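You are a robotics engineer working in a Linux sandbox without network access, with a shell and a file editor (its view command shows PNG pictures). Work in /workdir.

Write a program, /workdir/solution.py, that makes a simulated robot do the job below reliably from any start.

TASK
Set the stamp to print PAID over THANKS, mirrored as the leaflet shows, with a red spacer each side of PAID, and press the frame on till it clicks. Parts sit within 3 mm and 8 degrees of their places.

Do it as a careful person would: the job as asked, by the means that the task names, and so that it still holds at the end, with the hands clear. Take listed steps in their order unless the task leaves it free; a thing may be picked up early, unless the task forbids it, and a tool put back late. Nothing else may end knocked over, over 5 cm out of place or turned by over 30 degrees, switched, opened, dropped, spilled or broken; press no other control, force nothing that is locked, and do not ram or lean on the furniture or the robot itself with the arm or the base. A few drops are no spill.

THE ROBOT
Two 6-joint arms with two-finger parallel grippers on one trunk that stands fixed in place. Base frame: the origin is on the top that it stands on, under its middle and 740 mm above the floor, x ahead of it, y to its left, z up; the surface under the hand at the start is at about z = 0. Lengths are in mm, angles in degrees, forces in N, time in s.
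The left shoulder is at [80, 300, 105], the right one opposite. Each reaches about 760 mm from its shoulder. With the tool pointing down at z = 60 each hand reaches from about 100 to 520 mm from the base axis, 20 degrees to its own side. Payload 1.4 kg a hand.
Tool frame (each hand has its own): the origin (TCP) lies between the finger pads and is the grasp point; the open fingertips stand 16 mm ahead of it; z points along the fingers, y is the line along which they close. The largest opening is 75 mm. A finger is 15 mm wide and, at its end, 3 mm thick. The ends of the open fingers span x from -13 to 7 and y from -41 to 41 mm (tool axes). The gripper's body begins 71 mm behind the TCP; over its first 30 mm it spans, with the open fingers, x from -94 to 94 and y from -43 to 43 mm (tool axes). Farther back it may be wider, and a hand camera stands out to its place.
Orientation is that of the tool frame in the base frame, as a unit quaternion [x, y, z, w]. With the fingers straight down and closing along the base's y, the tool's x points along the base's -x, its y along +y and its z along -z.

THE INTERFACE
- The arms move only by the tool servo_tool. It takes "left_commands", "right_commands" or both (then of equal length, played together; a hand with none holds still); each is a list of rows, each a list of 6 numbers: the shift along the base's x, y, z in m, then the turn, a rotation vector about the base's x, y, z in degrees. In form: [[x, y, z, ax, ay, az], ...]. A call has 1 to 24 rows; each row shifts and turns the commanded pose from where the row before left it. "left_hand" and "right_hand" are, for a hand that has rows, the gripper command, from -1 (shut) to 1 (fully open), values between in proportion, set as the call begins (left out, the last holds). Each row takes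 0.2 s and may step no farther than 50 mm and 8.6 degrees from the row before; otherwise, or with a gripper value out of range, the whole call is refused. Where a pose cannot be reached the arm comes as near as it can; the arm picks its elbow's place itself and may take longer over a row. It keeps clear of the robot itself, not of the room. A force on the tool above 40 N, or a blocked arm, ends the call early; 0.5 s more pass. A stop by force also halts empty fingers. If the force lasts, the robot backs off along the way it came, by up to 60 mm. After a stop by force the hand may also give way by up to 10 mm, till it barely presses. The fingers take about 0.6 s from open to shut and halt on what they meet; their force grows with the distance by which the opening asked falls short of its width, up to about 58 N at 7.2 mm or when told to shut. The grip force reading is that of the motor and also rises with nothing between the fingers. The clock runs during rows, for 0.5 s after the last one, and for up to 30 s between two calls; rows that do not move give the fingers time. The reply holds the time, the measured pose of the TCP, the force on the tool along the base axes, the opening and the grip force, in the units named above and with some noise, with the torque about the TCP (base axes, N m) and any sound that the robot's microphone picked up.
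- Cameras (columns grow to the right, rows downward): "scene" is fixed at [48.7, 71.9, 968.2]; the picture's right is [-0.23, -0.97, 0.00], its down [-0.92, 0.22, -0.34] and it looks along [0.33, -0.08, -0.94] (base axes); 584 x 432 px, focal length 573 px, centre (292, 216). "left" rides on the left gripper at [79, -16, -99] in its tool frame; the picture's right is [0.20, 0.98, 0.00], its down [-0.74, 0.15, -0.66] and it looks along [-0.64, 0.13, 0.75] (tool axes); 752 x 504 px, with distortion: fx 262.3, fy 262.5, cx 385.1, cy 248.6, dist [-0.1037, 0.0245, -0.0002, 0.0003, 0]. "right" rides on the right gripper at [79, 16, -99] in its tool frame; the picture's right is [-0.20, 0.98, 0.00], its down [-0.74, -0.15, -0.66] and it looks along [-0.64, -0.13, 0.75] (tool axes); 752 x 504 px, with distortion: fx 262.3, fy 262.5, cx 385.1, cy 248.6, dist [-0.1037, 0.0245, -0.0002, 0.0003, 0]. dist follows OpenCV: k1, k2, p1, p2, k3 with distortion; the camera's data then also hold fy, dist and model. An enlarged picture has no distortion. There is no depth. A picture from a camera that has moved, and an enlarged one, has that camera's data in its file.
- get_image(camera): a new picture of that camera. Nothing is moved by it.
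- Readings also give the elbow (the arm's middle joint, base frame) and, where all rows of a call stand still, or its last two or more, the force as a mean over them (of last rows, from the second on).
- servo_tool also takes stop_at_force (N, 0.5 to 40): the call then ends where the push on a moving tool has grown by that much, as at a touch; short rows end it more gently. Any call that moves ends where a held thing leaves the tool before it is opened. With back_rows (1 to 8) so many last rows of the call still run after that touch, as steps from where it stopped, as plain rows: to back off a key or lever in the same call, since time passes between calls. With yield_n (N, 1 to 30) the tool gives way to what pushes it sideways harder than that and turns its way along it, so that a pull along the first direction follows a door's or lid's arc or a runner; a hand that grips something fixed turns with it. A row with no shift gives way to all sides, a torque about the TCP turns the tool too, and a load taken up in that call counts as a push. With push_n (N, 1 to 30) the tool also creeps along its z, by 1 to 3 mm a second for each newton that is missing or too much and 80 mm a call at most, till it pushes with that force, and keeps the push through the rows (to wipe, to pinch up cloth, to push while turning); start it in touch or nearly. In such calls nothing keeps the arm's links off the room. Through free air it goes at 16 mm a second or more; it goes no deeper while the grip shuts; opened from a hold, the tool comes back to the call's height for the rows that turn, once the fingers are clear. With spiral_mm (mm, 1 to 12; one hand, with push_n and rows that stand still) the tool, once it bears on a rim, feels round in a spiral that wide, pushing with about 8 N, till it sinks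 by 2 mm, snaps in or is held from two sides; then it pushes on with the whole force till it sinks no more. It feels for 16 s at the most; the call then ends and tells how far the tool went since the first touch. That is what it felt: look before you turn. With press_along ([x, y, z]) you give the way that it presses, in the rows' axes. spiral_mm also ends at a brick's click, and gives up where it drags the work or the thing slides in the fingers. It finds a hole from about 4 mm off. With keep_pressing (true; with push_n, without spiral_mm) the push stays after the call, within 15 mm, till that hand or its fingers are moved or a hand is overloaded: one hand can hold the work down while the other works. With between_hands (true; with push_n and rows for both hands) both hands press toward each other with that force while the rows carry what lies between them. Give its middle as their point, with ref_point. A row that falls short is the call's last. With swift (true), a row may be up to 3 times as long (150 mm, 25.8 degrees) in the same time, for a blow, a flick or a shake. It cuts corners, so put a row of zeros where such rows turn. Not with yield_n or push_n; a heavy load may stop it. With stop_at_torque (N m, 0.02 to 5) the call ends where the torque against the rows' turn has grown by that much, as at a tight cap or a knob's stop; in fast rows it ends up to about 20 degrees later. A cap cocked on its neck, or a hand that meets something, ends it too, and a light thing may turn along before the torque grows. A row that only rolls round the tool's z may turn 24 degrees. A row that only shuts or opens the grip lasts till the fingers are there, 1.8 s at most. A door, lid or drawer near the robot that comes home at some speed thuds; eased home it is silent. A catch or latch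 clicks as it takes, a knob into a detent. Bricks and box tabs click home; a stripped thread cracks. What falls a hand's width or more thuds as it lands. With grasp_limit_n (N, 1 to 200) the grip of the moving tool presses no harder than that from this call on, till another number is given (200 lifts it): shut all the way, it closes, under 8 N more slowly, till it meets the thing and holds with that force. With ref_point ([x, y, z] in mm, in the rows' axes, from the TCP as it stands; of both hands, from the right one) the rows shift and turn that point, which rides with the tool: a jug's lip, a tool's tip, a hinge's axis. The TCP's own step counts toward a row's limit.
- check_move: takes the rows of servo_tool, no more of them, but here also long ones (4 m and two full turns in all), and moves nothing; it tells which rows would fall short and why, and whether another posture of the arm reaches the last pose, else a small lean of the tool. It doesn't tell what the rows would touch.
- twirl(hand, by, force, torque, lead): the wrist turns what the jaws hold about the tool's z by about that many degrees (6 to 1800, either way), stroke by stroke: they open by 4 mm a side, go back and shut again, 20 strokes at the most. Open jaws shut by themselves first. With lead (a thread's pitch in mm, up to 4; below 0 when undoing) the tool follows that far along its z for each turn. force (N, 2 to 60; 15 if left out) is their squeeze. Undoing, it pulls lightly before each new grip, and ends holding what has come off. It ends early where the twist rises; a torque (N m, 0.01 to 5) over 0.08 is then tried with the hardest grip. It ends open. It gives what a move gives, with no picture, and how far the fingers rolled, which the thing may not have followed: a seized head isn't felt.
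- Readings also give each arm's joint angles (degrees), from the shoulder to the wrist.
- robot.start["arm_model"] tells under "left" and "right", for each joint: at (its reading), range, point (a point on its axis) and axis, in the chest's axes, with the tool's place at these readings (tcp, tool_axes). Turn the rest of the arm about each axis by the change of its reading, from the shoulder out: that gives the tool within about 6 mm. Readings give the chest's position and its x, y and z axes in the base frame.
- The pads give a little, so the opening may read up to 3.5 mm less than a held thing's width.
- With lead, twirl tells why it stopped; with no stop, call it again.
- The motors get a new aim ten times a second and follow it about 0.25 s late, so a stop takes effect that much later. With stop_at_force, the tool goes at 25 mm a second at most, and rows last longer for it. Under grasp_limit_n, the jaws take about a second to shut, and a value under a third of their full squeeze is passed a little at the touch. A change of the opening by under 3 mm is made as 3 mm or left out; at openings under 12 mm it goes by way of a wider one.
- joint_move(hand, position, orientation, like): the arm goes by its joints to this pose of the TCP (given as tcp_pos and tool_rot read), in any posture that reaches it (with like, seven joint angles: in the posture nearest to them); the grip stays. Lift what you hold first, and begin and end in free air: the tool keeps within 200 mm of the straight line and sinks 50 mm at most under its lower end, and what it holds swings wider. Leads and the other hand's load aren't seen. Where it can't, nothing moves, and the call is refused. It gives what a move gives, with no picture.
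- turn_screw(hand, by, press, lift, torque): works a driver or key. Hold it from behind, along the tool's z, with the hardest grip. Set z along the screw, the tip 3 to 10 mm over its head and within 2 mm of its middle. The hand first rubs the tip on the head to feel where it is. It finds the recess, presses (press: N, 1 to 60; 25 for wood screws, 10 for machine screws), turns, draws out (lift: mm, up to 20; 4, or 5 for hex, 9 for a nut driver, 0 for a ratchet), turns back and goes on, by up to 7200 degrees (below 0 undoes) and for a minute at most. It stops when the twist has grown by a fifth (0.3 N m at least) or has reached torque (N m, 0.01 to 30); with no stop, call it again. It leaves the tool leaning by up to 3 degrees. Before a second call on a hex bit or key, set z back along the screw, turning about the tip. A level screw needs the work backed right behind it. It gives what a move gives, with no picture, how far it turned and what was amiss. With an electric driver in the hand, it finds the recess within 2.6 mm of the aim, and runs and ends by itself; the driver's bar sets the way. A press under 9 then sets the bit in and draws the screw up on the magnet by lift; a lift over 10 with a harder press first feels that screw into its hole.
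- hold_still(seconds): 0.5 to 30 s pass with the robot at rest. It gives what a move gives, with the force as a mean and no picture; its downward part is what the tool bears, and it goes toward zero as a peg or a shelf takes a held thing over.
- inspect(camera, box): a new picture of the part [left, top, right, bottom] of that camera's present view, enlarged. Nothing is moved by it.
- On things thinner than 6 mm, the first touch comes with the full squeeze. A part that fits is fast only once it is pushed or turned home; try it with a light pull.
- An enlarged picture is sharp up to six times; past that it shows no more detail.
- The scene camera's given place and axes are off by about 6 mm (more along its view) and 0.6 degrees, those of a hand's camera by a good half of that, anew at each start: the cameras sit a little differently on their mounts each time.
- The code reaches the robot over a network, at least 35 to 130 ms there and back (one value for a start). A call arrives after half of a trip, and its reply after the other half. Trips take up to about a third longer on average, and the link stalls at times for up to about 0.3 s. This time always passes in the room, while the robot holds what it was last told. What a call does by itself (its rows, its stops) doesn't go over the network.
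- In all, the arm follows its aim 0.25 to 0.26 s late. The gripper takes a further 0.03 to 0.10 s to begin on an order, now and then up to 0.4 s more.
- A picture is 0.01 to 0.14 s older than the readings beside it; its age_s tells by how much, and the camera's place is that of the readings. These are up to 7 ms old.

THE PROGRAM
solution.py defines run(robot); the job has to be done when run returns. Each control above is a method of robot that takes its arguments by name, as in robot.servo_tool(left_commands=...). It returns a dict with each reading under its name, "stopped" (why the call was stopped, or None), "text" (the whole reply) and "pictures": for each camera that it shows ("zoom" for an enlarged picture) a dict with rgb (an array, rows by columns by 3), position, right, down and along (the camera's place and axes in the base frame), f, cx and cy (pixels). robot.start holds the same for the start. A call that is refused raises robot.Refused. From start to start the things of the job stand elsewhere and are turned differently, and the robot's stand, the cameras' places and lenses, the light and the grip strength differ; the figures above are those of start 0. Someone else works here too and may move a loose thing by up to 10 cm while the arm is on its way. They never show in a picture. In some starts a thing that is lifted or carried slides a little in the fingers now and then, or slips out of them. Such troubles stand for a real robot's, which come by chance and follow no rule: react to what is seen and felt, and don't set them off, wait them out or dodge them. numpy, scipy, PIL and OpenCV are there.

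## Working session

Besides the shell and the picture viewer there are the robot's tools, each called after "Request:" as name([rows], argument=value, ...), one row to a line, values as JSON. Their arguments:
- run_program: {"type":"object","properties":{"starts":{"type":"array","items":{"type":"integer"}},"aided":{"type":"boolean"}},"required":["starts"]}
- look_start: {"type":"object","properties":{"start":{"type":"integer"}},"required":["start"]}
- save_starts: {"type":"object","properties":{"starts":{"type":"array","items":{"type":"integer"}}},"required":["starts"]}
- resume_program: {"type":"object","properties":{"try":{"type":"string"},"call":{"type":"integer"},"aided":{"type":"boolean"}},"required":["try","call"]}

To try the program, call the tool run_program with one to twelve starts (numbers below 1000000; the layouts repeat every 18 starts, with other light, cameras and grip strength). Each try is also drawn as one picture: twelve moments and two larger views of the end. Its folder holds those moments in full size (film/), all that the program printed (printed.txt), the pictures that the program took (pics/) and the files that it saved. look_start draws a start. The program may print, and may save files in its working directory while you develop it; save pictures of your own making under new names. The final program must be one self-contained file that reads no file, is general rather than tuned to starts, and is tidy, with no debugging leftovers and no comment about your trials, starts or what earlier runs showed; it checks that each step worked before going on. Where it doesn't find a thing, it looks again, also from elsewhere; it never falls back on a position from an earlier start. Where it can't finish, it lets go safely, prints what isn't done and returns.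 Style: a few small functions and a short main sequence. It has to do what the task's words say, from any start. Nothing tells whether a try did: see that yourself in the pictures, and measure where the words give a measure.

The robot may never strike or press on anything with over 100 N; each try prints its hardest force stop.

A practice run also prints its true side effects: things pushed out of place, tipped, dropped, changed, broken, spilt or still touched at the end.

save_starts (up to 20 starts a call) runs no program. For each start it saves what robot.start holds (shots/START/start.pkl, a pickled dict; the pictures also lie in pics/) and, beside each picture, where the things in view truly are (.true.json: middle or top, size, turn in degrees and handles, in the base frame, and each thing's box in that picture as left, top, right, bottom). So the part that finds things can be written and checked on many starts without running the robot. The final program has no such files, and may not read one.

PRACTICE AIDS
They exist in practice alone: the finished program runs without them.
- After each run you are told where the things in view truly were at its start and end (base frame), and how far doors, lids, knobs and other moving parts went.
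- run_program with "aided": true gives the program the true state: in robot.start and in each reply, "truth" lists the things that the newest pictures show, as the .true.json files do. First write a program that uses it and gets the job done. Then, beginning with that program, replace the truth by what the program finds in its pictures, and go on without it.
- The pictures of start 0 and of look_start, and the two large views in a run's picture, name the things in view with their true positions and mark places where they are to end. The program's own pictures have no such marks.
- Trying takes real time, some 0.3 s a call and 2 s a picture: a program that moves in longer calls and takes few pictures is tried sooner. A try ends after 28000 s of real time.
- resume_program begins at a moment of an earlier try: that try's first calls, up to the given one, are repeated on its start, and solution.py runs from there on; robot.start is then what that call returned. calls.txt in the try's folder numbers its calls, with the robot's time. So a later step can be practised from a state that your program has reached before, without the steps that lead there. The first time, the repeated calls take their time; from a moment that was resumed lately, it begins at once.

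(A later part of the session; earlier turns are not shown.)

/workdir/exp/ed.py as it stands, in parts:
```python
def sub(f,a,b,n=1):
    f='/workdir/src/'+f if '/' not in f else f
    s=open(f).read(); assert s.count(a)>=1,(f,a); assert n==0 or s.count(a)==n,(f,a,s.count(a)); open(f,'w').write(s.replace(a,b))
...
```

```bash
cd /workdir; cat src/f_plan.py src/g_act.py; cat exp/logger.py build.py
```

```text
# ---------------------------------------------------------------- choosing grips and places

LEANS = (0, -12, 12, -24, 24, -36, 36)  # above 0 the fingers' heel comes down, below 0 the camera
SIDES = (X, -X, Y, -Y)
HOVER = 45


def grips(thing, cants=(0,)):
    """Tool poses that take the thing across two faces, the most upright first. A cant tips the hand sideways."""
    for lean, cant, axis, sense in product(LEANS, cants, (1,) if thing.name == FRAME else (1, 0, 2), (1, -1)):
        across = sense * thing.T[:3, axis]
        if abs(across[2]) < .5:
            standing = thing.name != FRAME and abs(thing.T[2, 2]) > .7
            tips = (13 if standing else 2 if thing.name == FRAME else 4 + abs(cant) / 5) + 7 * np.sin(np.radians(abs(lean)))
            along = unit(np.cross(across, -Z))
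            yield (pose([*thing.place[:2], thing.foot + tips], np.c_[along, across, np.cross(along, across)])
                   @ pose((standing * np.clip(lean / 6, -4, 0), 0, 0)) @ turn(x=cant) @ turn(y=lean) @ pose(-TIP))


def in_hand(thing, grip):
    """The thing in the tool's axes, once the fingers have squared it up."""
    T = inv(grip) @ thing.T
    across = T[:3, abs(T[1, :3]).argmax()]
    return Thing(thing.name, pose(T[:3, 3] * (1, 0, 1), aligning(across * np.sign(across[1]), Y) @ T[:3, :3]))


def fits(arm, grip, gap, heights, foot=0):
    """Whether the open hand has room at this pose, and reaches it from above."""
    points = arm.points(raised(grip, -foot), gap)
    return headroom(heights, points) > 2 and trunk_room(points) > 3 and arm.reaches(grip, raised(grip, 38))


def easy(arm, grip):
    """Whether a pose is well within the joints' limits, with the camera and the wrist well away from the arm's foot."""
    camera, wrist = (arm.place_of(p)[0] for p in apply(grip, [arm.camera[:3, 3], WRIST]))
    return camera > 115 and wrist > 165 and arm.ease(grip) > 10


def seating(bench, left, load, slot):
    """The likeness of a held thing with which the hand can set it in the slot, the camera over the filled side."""
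    for T in load.likenesses():
        tool = slot @ inv(T)
        if (T[1, 1] > .9 and T[2, 2] < -.88 and left.reaches(tool, raised(tool, HOVER))
                and route(bench, left, raised(tool, HOVER), pose(unit(left.foot - slot[:3, 3]) * 10) @ tool)):
            return T


def rest_lean(load, up):
    """The lean at which a held thing, let go, comes to rest with this side up."""
    for T in load.likenesses():
        x, y, z = T[:3, :3] @ up
        lean = np.degrees(np.arctan2(x, -z))
        if abs(y) < .3 and abs(lean) < 61:
            return np.clip(lean, -40, 40), T


def useful(left, thing, heights):
    """Whether the left hand could take it from here and seat it, or else stand it up."""
    for grip in grips(thing):
        load = in_hand(thing, grip)
        if (load.T[1, 1] > .9 and load.T[2, 2] < -.99 if thing.upright else rest_lean(load, Z)):
            if easy(left, grip) and fits(left, grip, round(load.width + 12), heights):
                return True
    return False


def staging(bench, arm, left, load, ups, without=None):
    """Tool poses for setting a held thing down on clear, even ground where it is of use to the left hand."""
    heights = bench.heights(16, without)
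    free = room(~bench.step & ~bench.solid() & (heights == 0))
    spots = [p for p in TABLE[::10, ::10].reshape(-1, 3) if p[0] > 130 and free[cells(p)] > 22
             and 190 < left.place_of(p)[0] < 410 and 170 < arm.place_of(p)[0] < 430 and left.place_of(p)[1] > -15
             and all(apart(p, tried) > 30 for tried in bench.tried[-3:])]
    spots.sort(key=lambda p: -min(free[cells(p)], 50) + .1 * max(left.place_of(p)[0], arm.place_of(p)[0]))
    for lean, T in filter(None, (rest_lean(load, up) for up in ups)):
        for spot, roll in product(spots[:40:2], (0, 30, -30, 60, -60, 90, -90)):
            tool = pose(spot) @ turn(z=heading(spot - arm.foot) + roll) @ DOWN @ turn(y=lean) @ pose(-T[:3, 3])
            up = (tool @ T)[:3, abs((tool @ T)[2, :3]).argmax()]
            rest = Thing(load.name, pose(spot, aligning(up * np.sign(up[2]), Z) @ (tool @ T)[:3, :3]))
            tool, rest.T = raised(tool, -rest.foot), raised(rest.T, -rest.foot)
            if (free[cells(rest.points)].min() > 8 and fits(arm, tool, round(load.width + 12), heights)
                    and any(useful(left, Thing(load.name, like), heights) for like in rest.likenesses())):
                yield tool, rest


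def choose_grip(bench, arm, left, thing, slot):
    """A grip that brings the thing a step on: into its slot, upright to the left hand, or at least nearer."""
    heights = bench.heights(3, thing)
    tests = [lambda load: arm is left and load.name != UNREAD and seating(bench, left, load, slot) is not None] + [
        lambda load, ups=ups: any(staging(bench, arm, left, load, ups, thing)) for ups in ([Z], SIDES)]
    for cants in ((0,), (15, -15))[:1 if thing.name == FRAME else 2]:
        options = [g for g in grips(thing, cants) if fits(arm, g, round(in_hand(thing, g).width + 12), heights, thing.foot)]
        options.sort(key=lambda g: -min(arm.ease(g, raised(g, 38)), 7) - min(trunk_room(arm.points(g, 28)), 25) / 3)
        allowed = lru_cache(lambda i: route(bench, arm, raised(options[i], 38), options[i]))
        for test, i in product(tests, range(len(options))):
            if test(in_hand(thing, options[i])) and allowed(i):
                return options[i]
    raise OutOfReach(f"the {arm.name} hand has no grip on the {thing.name}")


def route(bench, arm, goal, *onward):
    """A short way to a pose that keeps well clear of the things and that the robot allows, or None."""
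    heights, ends = bench.heights(15), (arm.pose, goal)
    spare = [clearance(heights, arm.points(T)) - 2 for T in ends]

    def ways():
        tight, (first, last) = [], ([[], *([hub] for hub in arm.hubs(T))] for T in ends)
        for via in sorted((a + b for a, b in product(first, last)), key=len):
            way = arm.path(*via, goal)
            lack = max(min(35, *(s + .4 * apart(T[:3, 3], end[:3, 3]) for s, end in zip(spare, ends)))
                       - clearance(heights, arm.points(T)) for T in way[1:])
            if lack <= 0:
                yield via, way
            elif lack < 25:
                tight.append((lack, via, way))
        yield from (entry[1:] for entry in sorted(tight, key=lambda entry: entry[0])[:2])

    for via, way in ways():
        objection = arm.objection(*via, goal, *onward)
        if not objection or "no clear posture" in objection:
            return None if objection else way
    return None


# ---------------------------------------------------------------- moving things

SURVEY = {  # radius, bearing and lean of the poses from which each hand looks the table over
    "left": ((300, 0, 0), (300, 33, 0), (300, 62, 0), (170, 85, 18), (230, 135, 0), (150, 45, 0), (170, 0, 0)),
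    "right": ((300, 0, 0), (300, 25, 0), (300, 50, 0), (425, 37, 12), (420, 22, 12), (410, 3, 12),
              (175, -5, -15), (160, 55, -15), (135, 105, 3)),
}


def travel(bench, arm, *goals, gap=None):
    """Go to the first of these poses that can be reached, and come to rest."""
    way = next(filter(None, (route(bench, arm, goal) for goal in goals if arm.reaches(goal))), None)
    if way is None:
        raise OutOfReach(f"the {arm.name} arm has no way there")
    if arm.play(rows(way + way[-1:] * 3), gap)["stopped"]:
        raise Setback(f"the {arm.name} arm was stopped on its way")


def lift(arm, height):
    while height > 20 and not arm.reaches(raised(arm.pose, height)):
        height -= 5
    goal = raised(arm.pose, height)
    arm.move(goal)
    if goal[2, 3] - arm.pose[2, 3] > 8:
        arm.move(raised(arm.pose, goal[2, 3] - arm.pose[2, 3]))


def park(bench, arm):
    rest = arm.polar(210, -15, 125)
    if apart(arm.pose[:3, 3], rest[:3, 3]) > 30:
        with suppress(Setback):
            travel(bench, arm, rest)


def calibrate(arm):
    views = []
    for radius, bearing, lean in SURVEY[arm.name][2::-1]:
        arm.play(rows(arm.path(arm.polar(radius, bearing, 110, lean))), 75)
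        views.append(arm.look(apply(arm.pose, (6, 0, 15)), 48))
    arm.calibrate(views)


def survey(bench, arm, swing=0):
    for radius, bearing, lean in SURVEY[arm.name]:
        T = arm.polar(radius, bearing + swing, 110, lean)
        if radius <= 300 or headroom(bench.heights(12), arm.points(T)) > 10:
            with suppress(Setback):
                travel(bench, arm, T, gap=75)
                bench.scan(arm)
    park(bench, arm)


def visit(bench, arm, point):
    """Look at a place from close by. Gives the thing that is nearest to it."""
    bearing, heights = heading(point - arm.foot), bench.heights(12)
    asides = (95, -95) if arm.load and arm.load.name == FRAME else (0,)
    views = [pose([*point[:2], 15]) @ turn(z=bearing + roll) @ DOWN @ turn(y=lean) @ pose((-ahead, aside, -95))
             for ahead, lean in ((30, 0), (30, 20), (-25, 0), (-25, -15), (-60, -15), (-60, 0))
             for roll, aside in product((0, 45, -45, 90, -90), asides)]
    views = [T for T in views if clearance(heights, arm.points(T)) > 15 and arm.place_of(T[:3, 3])[0] > 135]
    travel(bench, arm, *views, gap=None if arm.load else 75)
    return bench.scan(arm, point)


def approach(bench, arm, thing):
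    """Look closely at a thing, which may have been moved. Gives it as it is now."""
    names = (thing.name, UNREAD) if thing.name != UNREAD else (*GLYPHS, UNREAD)
    seen = visit(bench, arm, thing.place)
    if not (seen and seen.name in names and apart(seen.place, thing.place) < 120) and thing in bench.things:
        seen = bench.examine(arm, thing.name if thing.name in (MOUNT, FRAME, SPACER) else UNREAD, thing.place)
        if seen:
            arm.level(seen)
        elif thing.name != MOUNT:
            thing.name = None
    if not (seen and seen.name in names):
        raise Setback(f"the {names[0]} is not where it was")
    return seen


def check_load(arm):
    """See how the held thing sits in the fingers: it can slide, and turn about the line of the grip."""
    thing = arm.carried()
    slack = np.r_[3, 3, 3, .1 + 6 * abs(arm.load.T[1, :3]).round()]
    seen = follow(arm.look(thing.place, thing.shape.radius + 7), thing, 7, slack)
    debug("load", offset(arm.carried().T, thing.T), seen)
    arm.load.T = inv(arm.pose) @ thing.T
    return seen


def take(bench, arm, thing, grip):
    held, relation = in_hand(thing, grip), inv(thing.T) @ grip
    travel(bench, arm, raised(grip, 38), gap=held.width + 12)
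    height, reach = 38, 24
    for _ in range(8):
        if not follow(arm.look(thing.place, thing.shape.radius + reach + 3), thing, reach):
            raise Setback(f"the {thing.name} is not where it was")
        arm.level(thing)
        grip = thing.T @ relation
        if apart(grip[:3, 3], arm.pose[:3, 3]) < 3 or height == 38:
            height = {38: 24, 24: 7, 7: 0}[height]
        arm.move(raised(grip, height), 10)
        if height == 0:
            break
        reach = 5
    else:
        raise Setback(f"the hand did not settle over the {thing.name}")
    if norm(grip[:3, 3] - arm.pose[:3, 3]) > 1.3:
        arm.move(grip)
    arm.grip(0)
    held.T[[0, 2], 3] = apply(inv(arm.pose), thing.place)[[0, 2]]
    arm.load = held
    bench.things.remove(thing)
    lift(arm, 55)
    check_load(arm)


def lower(arm, depth, step=3):
    """Go down till the hand is held up, and ease off. Tells whether it touched."""
    start, lags = arm.pose[2, 3], []
    for i in range(1, int(depth / step) + 1):
        arm.play([[0, 0, -step / 1000, 0, 0, 0]])
        lags.append(arm.pose[2, 3] - (start - i * step))
        if i > 2 and lags[-1] > np.median(lags[1:-1][:4]) + 3:
            arm.play([[0, 0, .002, 0, 0, 0]])
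            return True
    return False


def set_down(bench, arm, left):
    """Set the load down where the left hand can go on with it."""
    def plan():
        for ups in ([Z], SIDES):
            for tool, rest in staging(bench, arm, left, arm.load, ups):
                if route(bench, arm, raised(tool, 38), tool):
                    return tool, rest
        raise Setback(f"no room for the {arm.load.name}")

    visit(bench, arm, plan()[1].place)
    check_load(arm)
    tool, rest = plan()
    travel(bench, arm, raised(tool, 38))
    arm.move(raised(tool, 26))
    lower(arm, 48)
    rest.T[:3, 3] = arm.carried().place
    arm.grip(arm.load.width + 12)
    arm.load = None
    bench.things.append(rest)
    bench.tried += [rest.place.copy()] * (abs(rest.T[2, 2]) < .5)
    lift(arm, 45)


# ---- development harness
import pickle, traceback, time as _time
np.set_printoptions(suppress=True, precision=2, linewidth=200)
LOG = []; DBG = open('dbg.txt', 'w')
def tname(t):
    n = t['name']; return SPACER if 'spacer' in n else n[7].upper() if n.startswith('letter') else MOUNT if 'mount' in n else FRAME if 'frame' in n else n
class Spy:
    def __init__(s, r):
        s._r = r; s.start = r.start
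        if 'arm_model' not in r.start or len(r.start.get('pictures', {})) < 3:
            s.start = {**r.hold_still(seconds=.5), **{'arm_model': {'left': {'at': [0.38, 25.74, 0.0, 76.85, 78.7, 89.69, 0.37], 'range': [[-148.0, 173.0], [-88.0, 118.0], [0.0, 0.0], [2.0, 175.0], [-88.0, 88.0], [2.0, 178.0], [-118.0, 118.0]], 'point': [[60.0, 300.0, -40.9], [80.0, 299.8, 0.0], [80.0, 299.8, 0.0], [194.6, 299.1, 237.8], [446.8, 297.4, 243.0], [484.6, 297.2, 168.1], [444.4, 297.3, 133.7]], 'axis': [[0.0, 0.0, -1.0], [0.0066, 1.0, 0.0], [0.0, 0.0, 0.0], [0.0066, 1.0, 0.0], [0.0066, 1.0, 0.0], [0.9997, -0.0066, -0.0225], [0.0225, 0.0053, 0.9997]], 'slides': [False, False, False, False, False, False, False], 'tcp': [397.4, 296.6, 3.7], 'tool_axes': [[-0.9997, 0.0001, 0.0225], [0.0, 1.0, -0.0053], [-0.0225, -0.0053, -0.9997]]}, 'right': {'at': [0.41, 26.57, 0.0, 73.86, 81.37, 89.66, 0.29], 'range': [[-148.0, 173.0], [-88.0, 118.0], [0.0, 0.0], [2.0, 175.0], [-88.0, 88.0], [2.0, 178.0], [-118.0, 118.0]], 'point': [[60.0, -300.0, -40.9], [80.0, -299.8, 0.0], [80.0, -299.8, 0.0], [198.1, -299.0, 236.2], [449.9, -297.2, 250.8], [487.0, -297.0, 175.6], [446.5, -297.0, 141.6]], 'axis': [[0.0, 0.0, 1.0], [-0.0071, 1.0, 0.0], [0.0, 0.0, 0.0], [-0.0071, 1.0, 0.0], [-0.0071, 1.0, 0.0], [-0.9995, -0.0071, 0.0313], [-0.0314, 0.0058, -0.9995]], 'slides': [False, False, False, False, False, False, False], 'tcp': [398.4, -296.4, 12.0], 'tool_axes': [[-0.9995, -0.002, 0.0313], [-0.0018, 1.0, 0.0058], [-0.0314, 0.0058, -0.9995]]}}, 'chest position': [-0.1, 0.1, 104.9], 'chest axes': [[1.0, 0.0, 0.0], [0.0, 1.0, 0.0], [0.0, 0.0, 1.0]]}}; s.start['pictures'] = {c: r.get_image(camera=c)['pictures'][c] for c in ('left', 'right')}
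        pass; s.Refused = r.Refused; s.truth = r.start.get('truth'); s.n = 0; s._log('start', {}, s.start)
    def _log(s, kind, kw, r):
        e = {k: v for k, v in r.items() if k != 'pictures'}; e['kind'] = kind; e['args'] = kw; e['n'] = s.n; s.n += 1
        e['pics'] = {c: {k: v for k, v in p.items() if k != 'rgb'} for c, p in (r.get('pictures') or {}).items()}
        if r.get('truth'): s.truth = r['truth']
        s.last = r; LOG.append(e)
    def __getattr__(s, name):
        f = getattr(s._r, name)
        def g(**kw):
            r = f(**kw); s._log(name, kw, r); return r
        return g
def note(**kw): LOG[-1].setdefault('notes', {}).update(kw)
_look = Arm.look
def _look2(self, *a, **k):
    v = _look(self, *a, **k); v.n = LOG[-1]['n']; note(T=v.T, screens=v.screens, tool=self.pose, arm=self.name); return v
Arm.look = _look2
def debug(*a):
    print(LOG[-1]['n'], *[' '.join('%5.1f' % x for x in b) + ' |' if isinstance(b, np.ndarray) else b for b in a], file=DBG, flush=True)
def _init(self, m):
    Exception.__init__(self, m); debug('SETBACK', m); SETBACKS.append(m)
    if len(SETBACKS) > 14: raise Lost('too many setbacks')
SETBACKS = []
_choose = choose_grip
def choose_grip(bench, arm, left, thing, slot):
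    try: return _choose(bench, arm, left, thing, slot)
    except OutOfReach:
        note(state=dict(things=[(t.name, t.T) for t in bench.things], ground=np.packbits(bench.ground), step=np.packbits(bench.step), thing=bench.things.index(thing), slot=slot, arm=arm.name,
                        arms={a.name: (a.tilts, a.joints, a.reading, a.gap) for a in (arm, left)})); raise
Setback.__init__ = _init
_fit = fit; _last = [None]
def fit(view, shape, T, *a, **k):
    r = _fit(view, shape, T, *a, **k); _last[0] = r; return r
def _note(view, name, val):
    d = LOG[view.n].setdefault('notes', {}); d['fit%s%d' % (name, len(d))] = val
_follow = follow
def follow(view, thing, *a, **k):
    r = _follow(view, thing, *a, **k); _note(view, thing.name, _last[0])
    if not r: debug('follow failed', thing.name, view.n, round(_last[0][1], 2))
    return r
_identify = identify
def identify(view, kind, point):
    name, T = _identify(view, kind, point); _note(view, name or kind, (T, _fit(view, SHAPES[name], T, (.15,))[1] if name else 0)); LOG[view.n]['notes']['spot'] = (kind, point); return name, T
_run = run
def run(robot):
    spy = Spy(robot); t0 = _time.process_time()
    try: _run(spy)
    except Exception as e: traceback.print_exc(file=DBG); DBG.flush(); print(repr(e))
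    finally:
        pickle.dump(LOG, open('log.pkl', 'wb')); print('calls', spy.n, 'cpu', round(_time.process_time() - t0))
import sys,glob
parts=sorted(glob.glob('/workdir/src/[a-y]_*.py'))
args=sys.argv[1:]
if args==['final']: parts+=['/workdir/src/z_main.py']
elif not args: parts+=['/workdir/src/z_main.py','/workdir/exp/logger.py']
else: parts+=['/workdir/exp/'+a for a in args]+['/workdir/exp/logger.py']
s=''.join(open(p).read() for p in parts); compile(s,'solution.py','exec'); open('/workdir/solution.py','w').write(s); print(len(s.splitlines()),'lines')
```

Request:
resume_program(try="019_start0", call=1369, aided=true)

```text
start 0: the program ran to its end; ended at 1416 s after 135 calls; force stops 0; side effects: none; picture: runs/021_start0/film.png
truly, at the start (base frame, mm): stamp mount middle [336.0, 84.0, 18.0], turned -28.0 degrees; blank spacer middle [388.0, 0.0, 7.0], turned -9.0 degrees; letter p block middle [489.0, 3.0, 7.0], turned -168.0 degrees; letter a block middle [477.0, -249.0, 21.0], turned -79.0 degrees; letter i block middle [263.0, -268.0, 21.0], turned 28.0 degrees; letter d block middle [88.0, -117.0, 13.0], turned 53.0 degrees; blank spacer middle [484.0, -65.0, 19.0], turned 79.0 degrees; letter t block middle [111.0, -45.0, 13.0], turned 151.0 degrees; letter h block middle [408.0, -270.0, 21.0], turned 86.0 degrees; letter a block middle [389.0, -59.0, 21.0], turned 76.0 degrees; letter n block middle [314.0, -183.0, 21.0], turned -108.0 degrees; letter k block middle [341.0, -99.0, 21.0], turned 35.0 degrees; letter s block middle [162.0, -233.0, 13.0], turned 100.0 degrees; type frame middle [454.0, -128.0, 13.0], turned 1.0 degrees; letter l block middle [365.0, -178.0, 21.0], turned 176.0 degrees; type board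 middle [370.0, -150.0, 4.0], turned -90.0 degrees
truly, at the end (base frame, mm): stamp mount middle [336.0, 84.0, 18.0], turned -28.0 degrees; blank spacer middle [373.0, 82.0, 37.0], turned 152.0 degrees; letter p block middle [361.0, 89.0, 39.0], turned -28.0 degrees; letter a block middle [334.0, 67.0, 39.0], turned -28.0 degrees; letter i block middle [337.0, 102.0, 39.0], turned 152.0 degrees; letter d block middle [324.0, 108.0, 39.0], turned -28.0 degrees; blank spacer middle [312.0, 115.0, 37.0], turned 152.0 degrees; letter t block middle [359.0, 55.0, 39.0], turned -28.0 degrees; letter h block middle [347.0, 61.0, 39.0], turned 152.0 degrees; letter a block middle [349.0, 95.0, 39.0], turned -28.0 degrees; letter n block middle [322.0, 75.0, 39.0], turned -28.0 degrees; letter k block middle [309.0, 81.0, 39.0], turned -28.0 degrees; letter s block middle [297.0, 87.0, 39.0], turned 152.0 degrees; type frame middle [158.0, -3.0, 5.0], turned 71.0 degrees; letter e block middle [310.0, -122.0, 21.0], turned -91.0 degrees; type board middle [370.0, -150.0, 4.0], turned -90.0 degrees
TypeError("can't multiply sequence by non-int of type 'numpy.bool'")
calls 133 cpu 39
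```

```bash
cd /workdir; cat runs/021_start0/dbg.txt
```

```text
85 things L[370, -172, 27] frame[446, -130, 18] E[296, -123, 21] mount[335, 82, 35]
92   find spacer   1.1   0.6 | 0.76 1.0
92   find D   1.4  -0.1 | 0.79 0.98
92   find I   1.6   0.0 | 0.76 0.98
92   find A   1.6   0.2 | 0.75 0.97
92   find P   1.7   0.3 | 0.81 0.97
92   find spacer   1.4   0.2 | 0.75 1.0
92   find S   1.6  -0.4 | 0.7 0.95
92   find K   1.7  -0.7 | 0.83 0.95
92   find N   1.7  -0.2 | 0.86 0.96
92   find A   1.6  -0.6 | 0.83 0.96
92   find H   1.6  -0.2 | 0.78 0.97
92   find T   1.4  -0.2 | 0.8 0.95
98 take right frame 455.0 -118.8  15.5 | 1.0
110 load   0.5  -0.3  -0.3  -0.0  -0.0   0.3 | True
116 load   0.1  -0.0  -0.4  -0.2  -0.2   0.0 | True
Traceback (most recent call last):
  File "solution.py", line 1370, in run
    try: _run(spy)
         ~~~~^^^^^
  File "solution.py", line 1310, in run
    assemble(bench, arms, Stamp(bench, arms[0]))
    ~~~~~~~~^^^^^^^^^^^^^^^^^^^^^^^^^^^^^^^^^^^^
  File "solution.py", line 1291, in assemble
    set_down(bench, holder, left)
    ~~~~~~~~^^^^^^^^^^^^^^^^^^^^^
  File "solution.py", line 1061, in set_down
    bench.tried += [rest.place.copy()] * (abs(rest.T[2, 2]) < .5)
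                   ~~~~~~~~~~~~~~~~~~~~^~~~~~~~~~~~~~~~~~~~~~~~~~
TypeError: can't multiply sequence by non-int of type 'numpy.bool'
```

View /workdir/runs/021_start0/film.png

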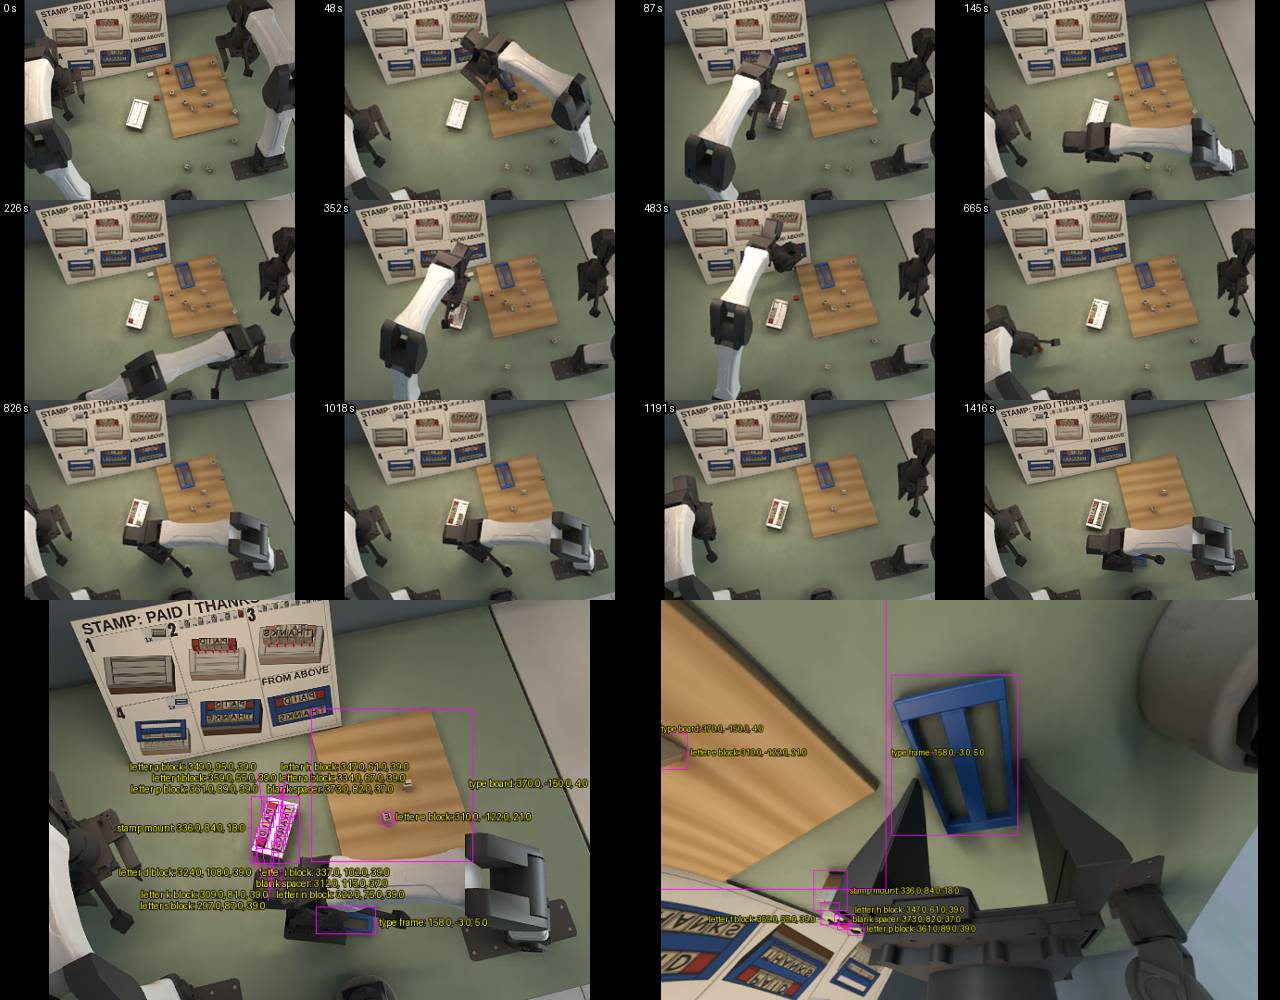

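```bash
cd /workdir/exp; python - <<'E'
from ed import *
sub('g_act.py','''    bench.tried += [rest.place.copy()] * (abs(rest.T[2, 2]) < .5)
''','''    if abs(rest.T[2, 2]) < .5:
        bench.tried.append(rest.place.copy())
''')
E
cd ..; python build.py; cat exp/ed.py
```

```text
1374 lines
def sub(f,a,b,n=1):
    f='/workdir/src/'+f if '/' not in f else f
    s=open(f).read(); assert s.count(a)>=1,(f,a); assert n==0 or s.count(a)==n,(f,a,s.count(a)); open(f,'w').write(s.replace(a,b))
def func(f,name,new):
    """replace a top-level function or class"""
    import re
    f='/workdir/src/'+f; s=open(f).read()
    m=re.search(r'^(def|class) %s\b.*?(?=^\S|\Z)'%name,s,re.S|re.M); assert m,name
    tail='\n\n' if m.end()<len(s) else ''
    open(f,'w').write(s[:m.start()]+(new.strip('\n')+'\n'+tail if new else '')+s[m.end():])
def meth(f,name,new):
    import re
    f='/workdir/src/'+f; s=open(f).read()
    m=re.search(r'^    def %s\b.*?\n(?=\n    \S|\n\n\S|\Z)'%name,s,re.S|re.M); assert m,name
    open(f,'w').write(s[:m.start()]+(new.strip('\n')+'\n' if new else '')+s[m.end()+(0 if new else 1):])
```

Request:
resume_program(try="019_start0", call=1369, aided=true)

```text
start 0: the program ran to its end; ended at 1485 s after 199 calls; force stops 0; side effects: none; picture: runs/022_start0/film.png
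truly, at the start (base frame, mm): stamp mount middle [336.0, 84.0, 18.0], turned -28.0 degrees; blank spacer middle [388.0, 0.0, 7.0], turned -9.0 degrees; letter p block middle [489.0, 3.0, 7.0], turned -168.0 degrees; letter a block middle [477.0, -249.0, 21.0], turned -79.0 degrees; letter i block middle [263.0, -268.0, 21.0], turned 28.0 degrees; letter d block middle [88.0, -117.0, 13.0], turned 53.0 degrees; blank spacer middle [484.0, -65.0, 19.0], turned 79.0 degrees; letter t block middle [111.0, -45.0, 13.0], turned 151.0 degrees; letter h block middle [408.0, -270.0, 21.0], turned 86.0 degrees; letter a block middle [389.0, -59.0, 21.0], turned 76.0 degrees; letter n block middle [314.0, -183.0, 21.0], turned -108.0 degrees; letter k block middle [341.0, -99.0, 21.0], turned 35.0 degrees; letter s block middle [162.0, -233.0, 13.0], turned 100.0 degrees; type frame middle [454.0, -128.0, 13.0], turned 1.0 degrees; letter l block middle [365.0, -178.0, 21.0], turned 176.0 degrees; type board middle [370.0, -150.0, 4.0], turned -90.0 degrees
truly, at the end (base frame, mm): stamp mount middle [336.0, 85.0, 18.0], turned -28.0 degrees; blank spacer middle [373.0, 82.0, 37.0], turned 152.0 degrees; letter p block middle [361.0, 89.0, 39.0], turned -28.0 degrees; letter a block middle [334.0, 68.0, 39.0], turned -28.0 degrees; letter i block middle [337.0, 102.0, 39.0], turned 152.0 degrees; letter d block middle [324.0, 108.0, 39.0], turned -28.0 degrees; blank spacer middle [312.0, 115.0, 37.0], turned 152.0 degrees; letter t block middle [359.0, 55.0, 39.0], turned -28.0 degrees; letter h block middle [347.0, 62.0, 39.0], turned 152.0 degrees; letter a block middle [349.0, 96.0, 39.0], turned -28.0 degrees; letter n block middle [322.0, 75.0, 39.0], turned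 -28.0 degrees; letter k block middle [309.0, 81.0, 39.0], turned -28.0 degrees; letter s block middle [297.0, 88.0, 39.0], turned 152.0 degrees; type frame middle [336.0, 85.0, 40.0], turned 152.0 degrees; letter e block middle [310.0, -122.0, 21.0], turned -91.0 degrees; letter l block middle [365.0, -178.0, 21.0], turned 175.0 degrees
AttributeError("'View' object has no attribute 'n'")
calls 197 cpu 52
```

```bash
cd /workdir; tail -n +14 runs/022_start0/dbg.txt
```

```text
98 take right frame 455.3 -118.8  15.4 | 1.0
110 load   0.1  -0.3   0.2  -0.0   0.1   0.1 | True
116 load   0.1  -0.0  -0.4  -0.2  -0.2  -0.0 | True
140 take left frame 157.7  -8.0   8.6 | 1.0
154 load   0.5  -0.3   0.3  -0.1   0.1   0.1 | True
159 load  -0.1  -0.1   0.2   0.1   0.1   0.0 | True
162 align  -4.9   3.7  -0.8  -1.1   0.4  -0.0 |   3.5  -1.6   1.1 |
164 align  -0.2   0.6   2.1  -1.0  -0.3  -0.2 |  -1.7   0.8  -0.6 |
166 align  -0.5  -0.1   2.1   0.5  -0.3   0.2 |   2.3  -0.1   0.6 |
168 align  -0.9  -1.2  -0.3   0.9  -0.2   0.2 |  -0.4  -0.8   0.3 |
170 align  -1.0  -1.1  -0.9   0.7  -0.0   0.2 |  -0.8   0.8   0.5 |
172 align   0.9  -0.8  -0.8   0.3   0.1   0.2 |   0.3   0.3   0.1 |
174 align   1.0  -0.2  -1.4  -0.6   0.2  -0.5 |   0.2  -1.2  -0.8 |
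176 align   0.2  -0.2  -1.4  -0.9   0.4  -0.3 |   0.9   0.1   0.3 |
176 cap   0.7  -0.2  18.6  -0.9   0.4  -0.3 |   0.9   0.1   0.3 |
178 cap   0.4  -0.1  17.0  -0.9   0.4  -0.2 |   0.6  -0.2  -0.4 |
180 cap  -0.2   0.1  12.9  -1.3   0.4  -0.4 |   0.6  -0.8   0.5 |
182 cap   0.0   0.2  10.1  -1.1   0.5  -0.3 |   0.6  -1.0   0.9 |
184 cap   0.7   0.1   6.6  -1.4   0.2  -0.3 |  -0.4   0.5   0.4 |
186 cap   0.3   0.1   2.7  -1.5   0.2  -0.3 |  -0.3  -0.4   2.9 |
187 press 8   0.9  -0.1   0.6  -1.5  -0.3  -0.3 |   1.3  -1.7   8.5 | clock: 1470.0
left_tcp_pos: [339.9, 80.4, 52.1]
left_tool_rot: [0.259, 0.966, -0.003, 0.021]
left_ft_force: [1.3, -1.7, 8.5]
left_mean force: [1.75, -1.98, 6.99]
left_wrist_torque: [0.39, 0.01, -0.01]
left_finger_gap: 57.0
left_finger_force: 57.9
left_joint angles: [37.5, 27.3, 0.0, 86.8, 63.5, 90.6, 7.5]
left_elbow: [172.0, 214.0, 340.0]
right_tcp_pos: [262.8, -352.0, 127.3]
right_tool_rot: [0.128, 0.991, -0.002, 0.028]
right_ft_force: [-0.3, 0.4, 0.2]
right_mean force: [-0.39, 0.02, -0.15]
right_wrist_torque: [0.0, 0.03, 0.02]
right_finger_gap: 69.9
right_finger_force: 0.1
right_joint angles
188 press 16   0.9   0.1  -0.4  -1.5  -1.3  -0.1 |   1.1  -1.1  15.8 | clock: 1473.0
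left_tcp_pos: [339.8, 80.7, 51.2]
left_tool_rot: [0.258, 0.966, -0.005, 0.029]
left_ft_force: [1.1, -1.1, 15.8]
left_mean force: [1.41, -2.6, 13.93]
left_wrist_torque: [0.55, -0.03, -0.06]
left_finger_gap: 57.0
left_finger_force: 57.9
left_joint angles: [37.5, 26.5, 0.0, 88.2, 62.1, 90.7, 7.6]
left_elbow: [168.8, 216.1, 340.9]
right_tcp_pos: [262.8, -352.0, 127.3]
right_tool_rot: [0.128, 0.991, -0.002, 0.028]
right_ft_force: [-0.6, 0.1, 0.8]
right_mean force: [-0.23, -0.01, -0.24]
right_wrist_torque: [-0.02, -0.02, 0.0]
right_finger_gap: 69.9
right_finger_force: 0.0
right_joint a
189 press 24   1.1  -0.5  -1.6  -1.5  -2.0  -0.1 |  -0.4  -2.6  22.8 | clock: 1475.9
left_tcp_pos: [339.6, 80.2, 50.0]
left_tool_rot: [0.258, 0.966, -0.007, 0.035]
left_ft_force: [-0.4, -2.6, 22.8]
left_mean force: [0.76, -2.56, 21.65]
left_wrist_torque: [0.8, -0.02, 0.01]
left_finger_gap: 57.0
left_finger_force: 57.8
left_joint angles: [37.6, 25.8, 0.0, 89.3, 60.9, 90.8, 7.7]
left_elbow: [167.1, 218.0, 342.9]
right_tcp_pos: [262.9, -352.0, 127.3]
right_tool_rot: [0.128, 0.991, -0.002, 0.028]
right_ft_force: [-0.8, 0.8, 0.1]
right_mean force: [-0.39, 0.09, -0.12]
right_wrist_torque: [0.01, 0.01, -0.03]
right_finger_gap: 69.9
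right_finger_force: 0.0
right_joint an
190 press 30  -0.4  -0.7  -3.8  -1.3  -2.3  -0.0 |  -0.7  -1.3  29.1 | clock: 1478.9
left_tcp_pos: [338.1, 80.8, 47.8]
left_tool_rot: [0.257, 0.966, -0.006, 0.038]
left_ft_force: [-0.7, -1.3, 29.1]
left_mean force: [-0.88, -2.02, 27.5]
left_wrist_torque: [0.92, -0.05, 0.04]
left_finger_gap: 57.0
left_finger_force: 57.5
left_joint angles: [37.8, 25.3, 0.0, 90.6, 59.8, 91.1, 7.8]
left_elbow: [165.0, 219.0, 344.0]
right_tcp_pos: [262.9, -352.0, 127.3]
right_tool_rot: [0.128, 0.991, -0.002, 0.028]
right_ft_force: [-0.7, 0.4, -0.2]
right_mean force: [-0.37, 0.01, -0.22]
right_wrist_torque: [0.02, 0.01, -0.01]
right_finger_gap: 69.9
right_finger_force: 0.0
right_joint 
Traceback (most recent call last):
  File "solution.py", line 1371, in run
    try: _run(spy)
         ~~~~^^^^^
  File "solution.py", line 1311, in run
    assemble(bench, arms, Stamp(bench, arms[0]))
    ~~~~~~~~^^^^^^^^^^^^^^^^^^^^^^^^^^^^^^^^^^^^
  File "solution.py", line 1289, in assemble
    (cap if part.name == FRAME else seat)(stamp, part.T)
    ~~~~~~~~~~~~~~~~~~~~~~~~~~~~~~~~~~~~~^^^^^^^^^^^^^^^
  File "solution.py", line 1237, in cap
    debug("end", follow(view, seen, 5), offset(stamp.mount.T @ slot, seen.T))
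                 ~~~~~~^^^^^^^^^^^^^^^
  File "solution.py", line 1362, in follow
    r = _follow(view, thing, *a, **k); _note(view, thing.name, _last[0])
                                       ~~~~~^^^^^^^^^^^^^^^^^^^^^^^^^^^^
  File "solution.py", line 1359, in _note
    d = LOG[view.n].setdefault('notes', {}); d['fit%s%d' % (name, len(d))] = val
            ^^^^^^
AttributeError: 'View' object has no attribute 'n'
```

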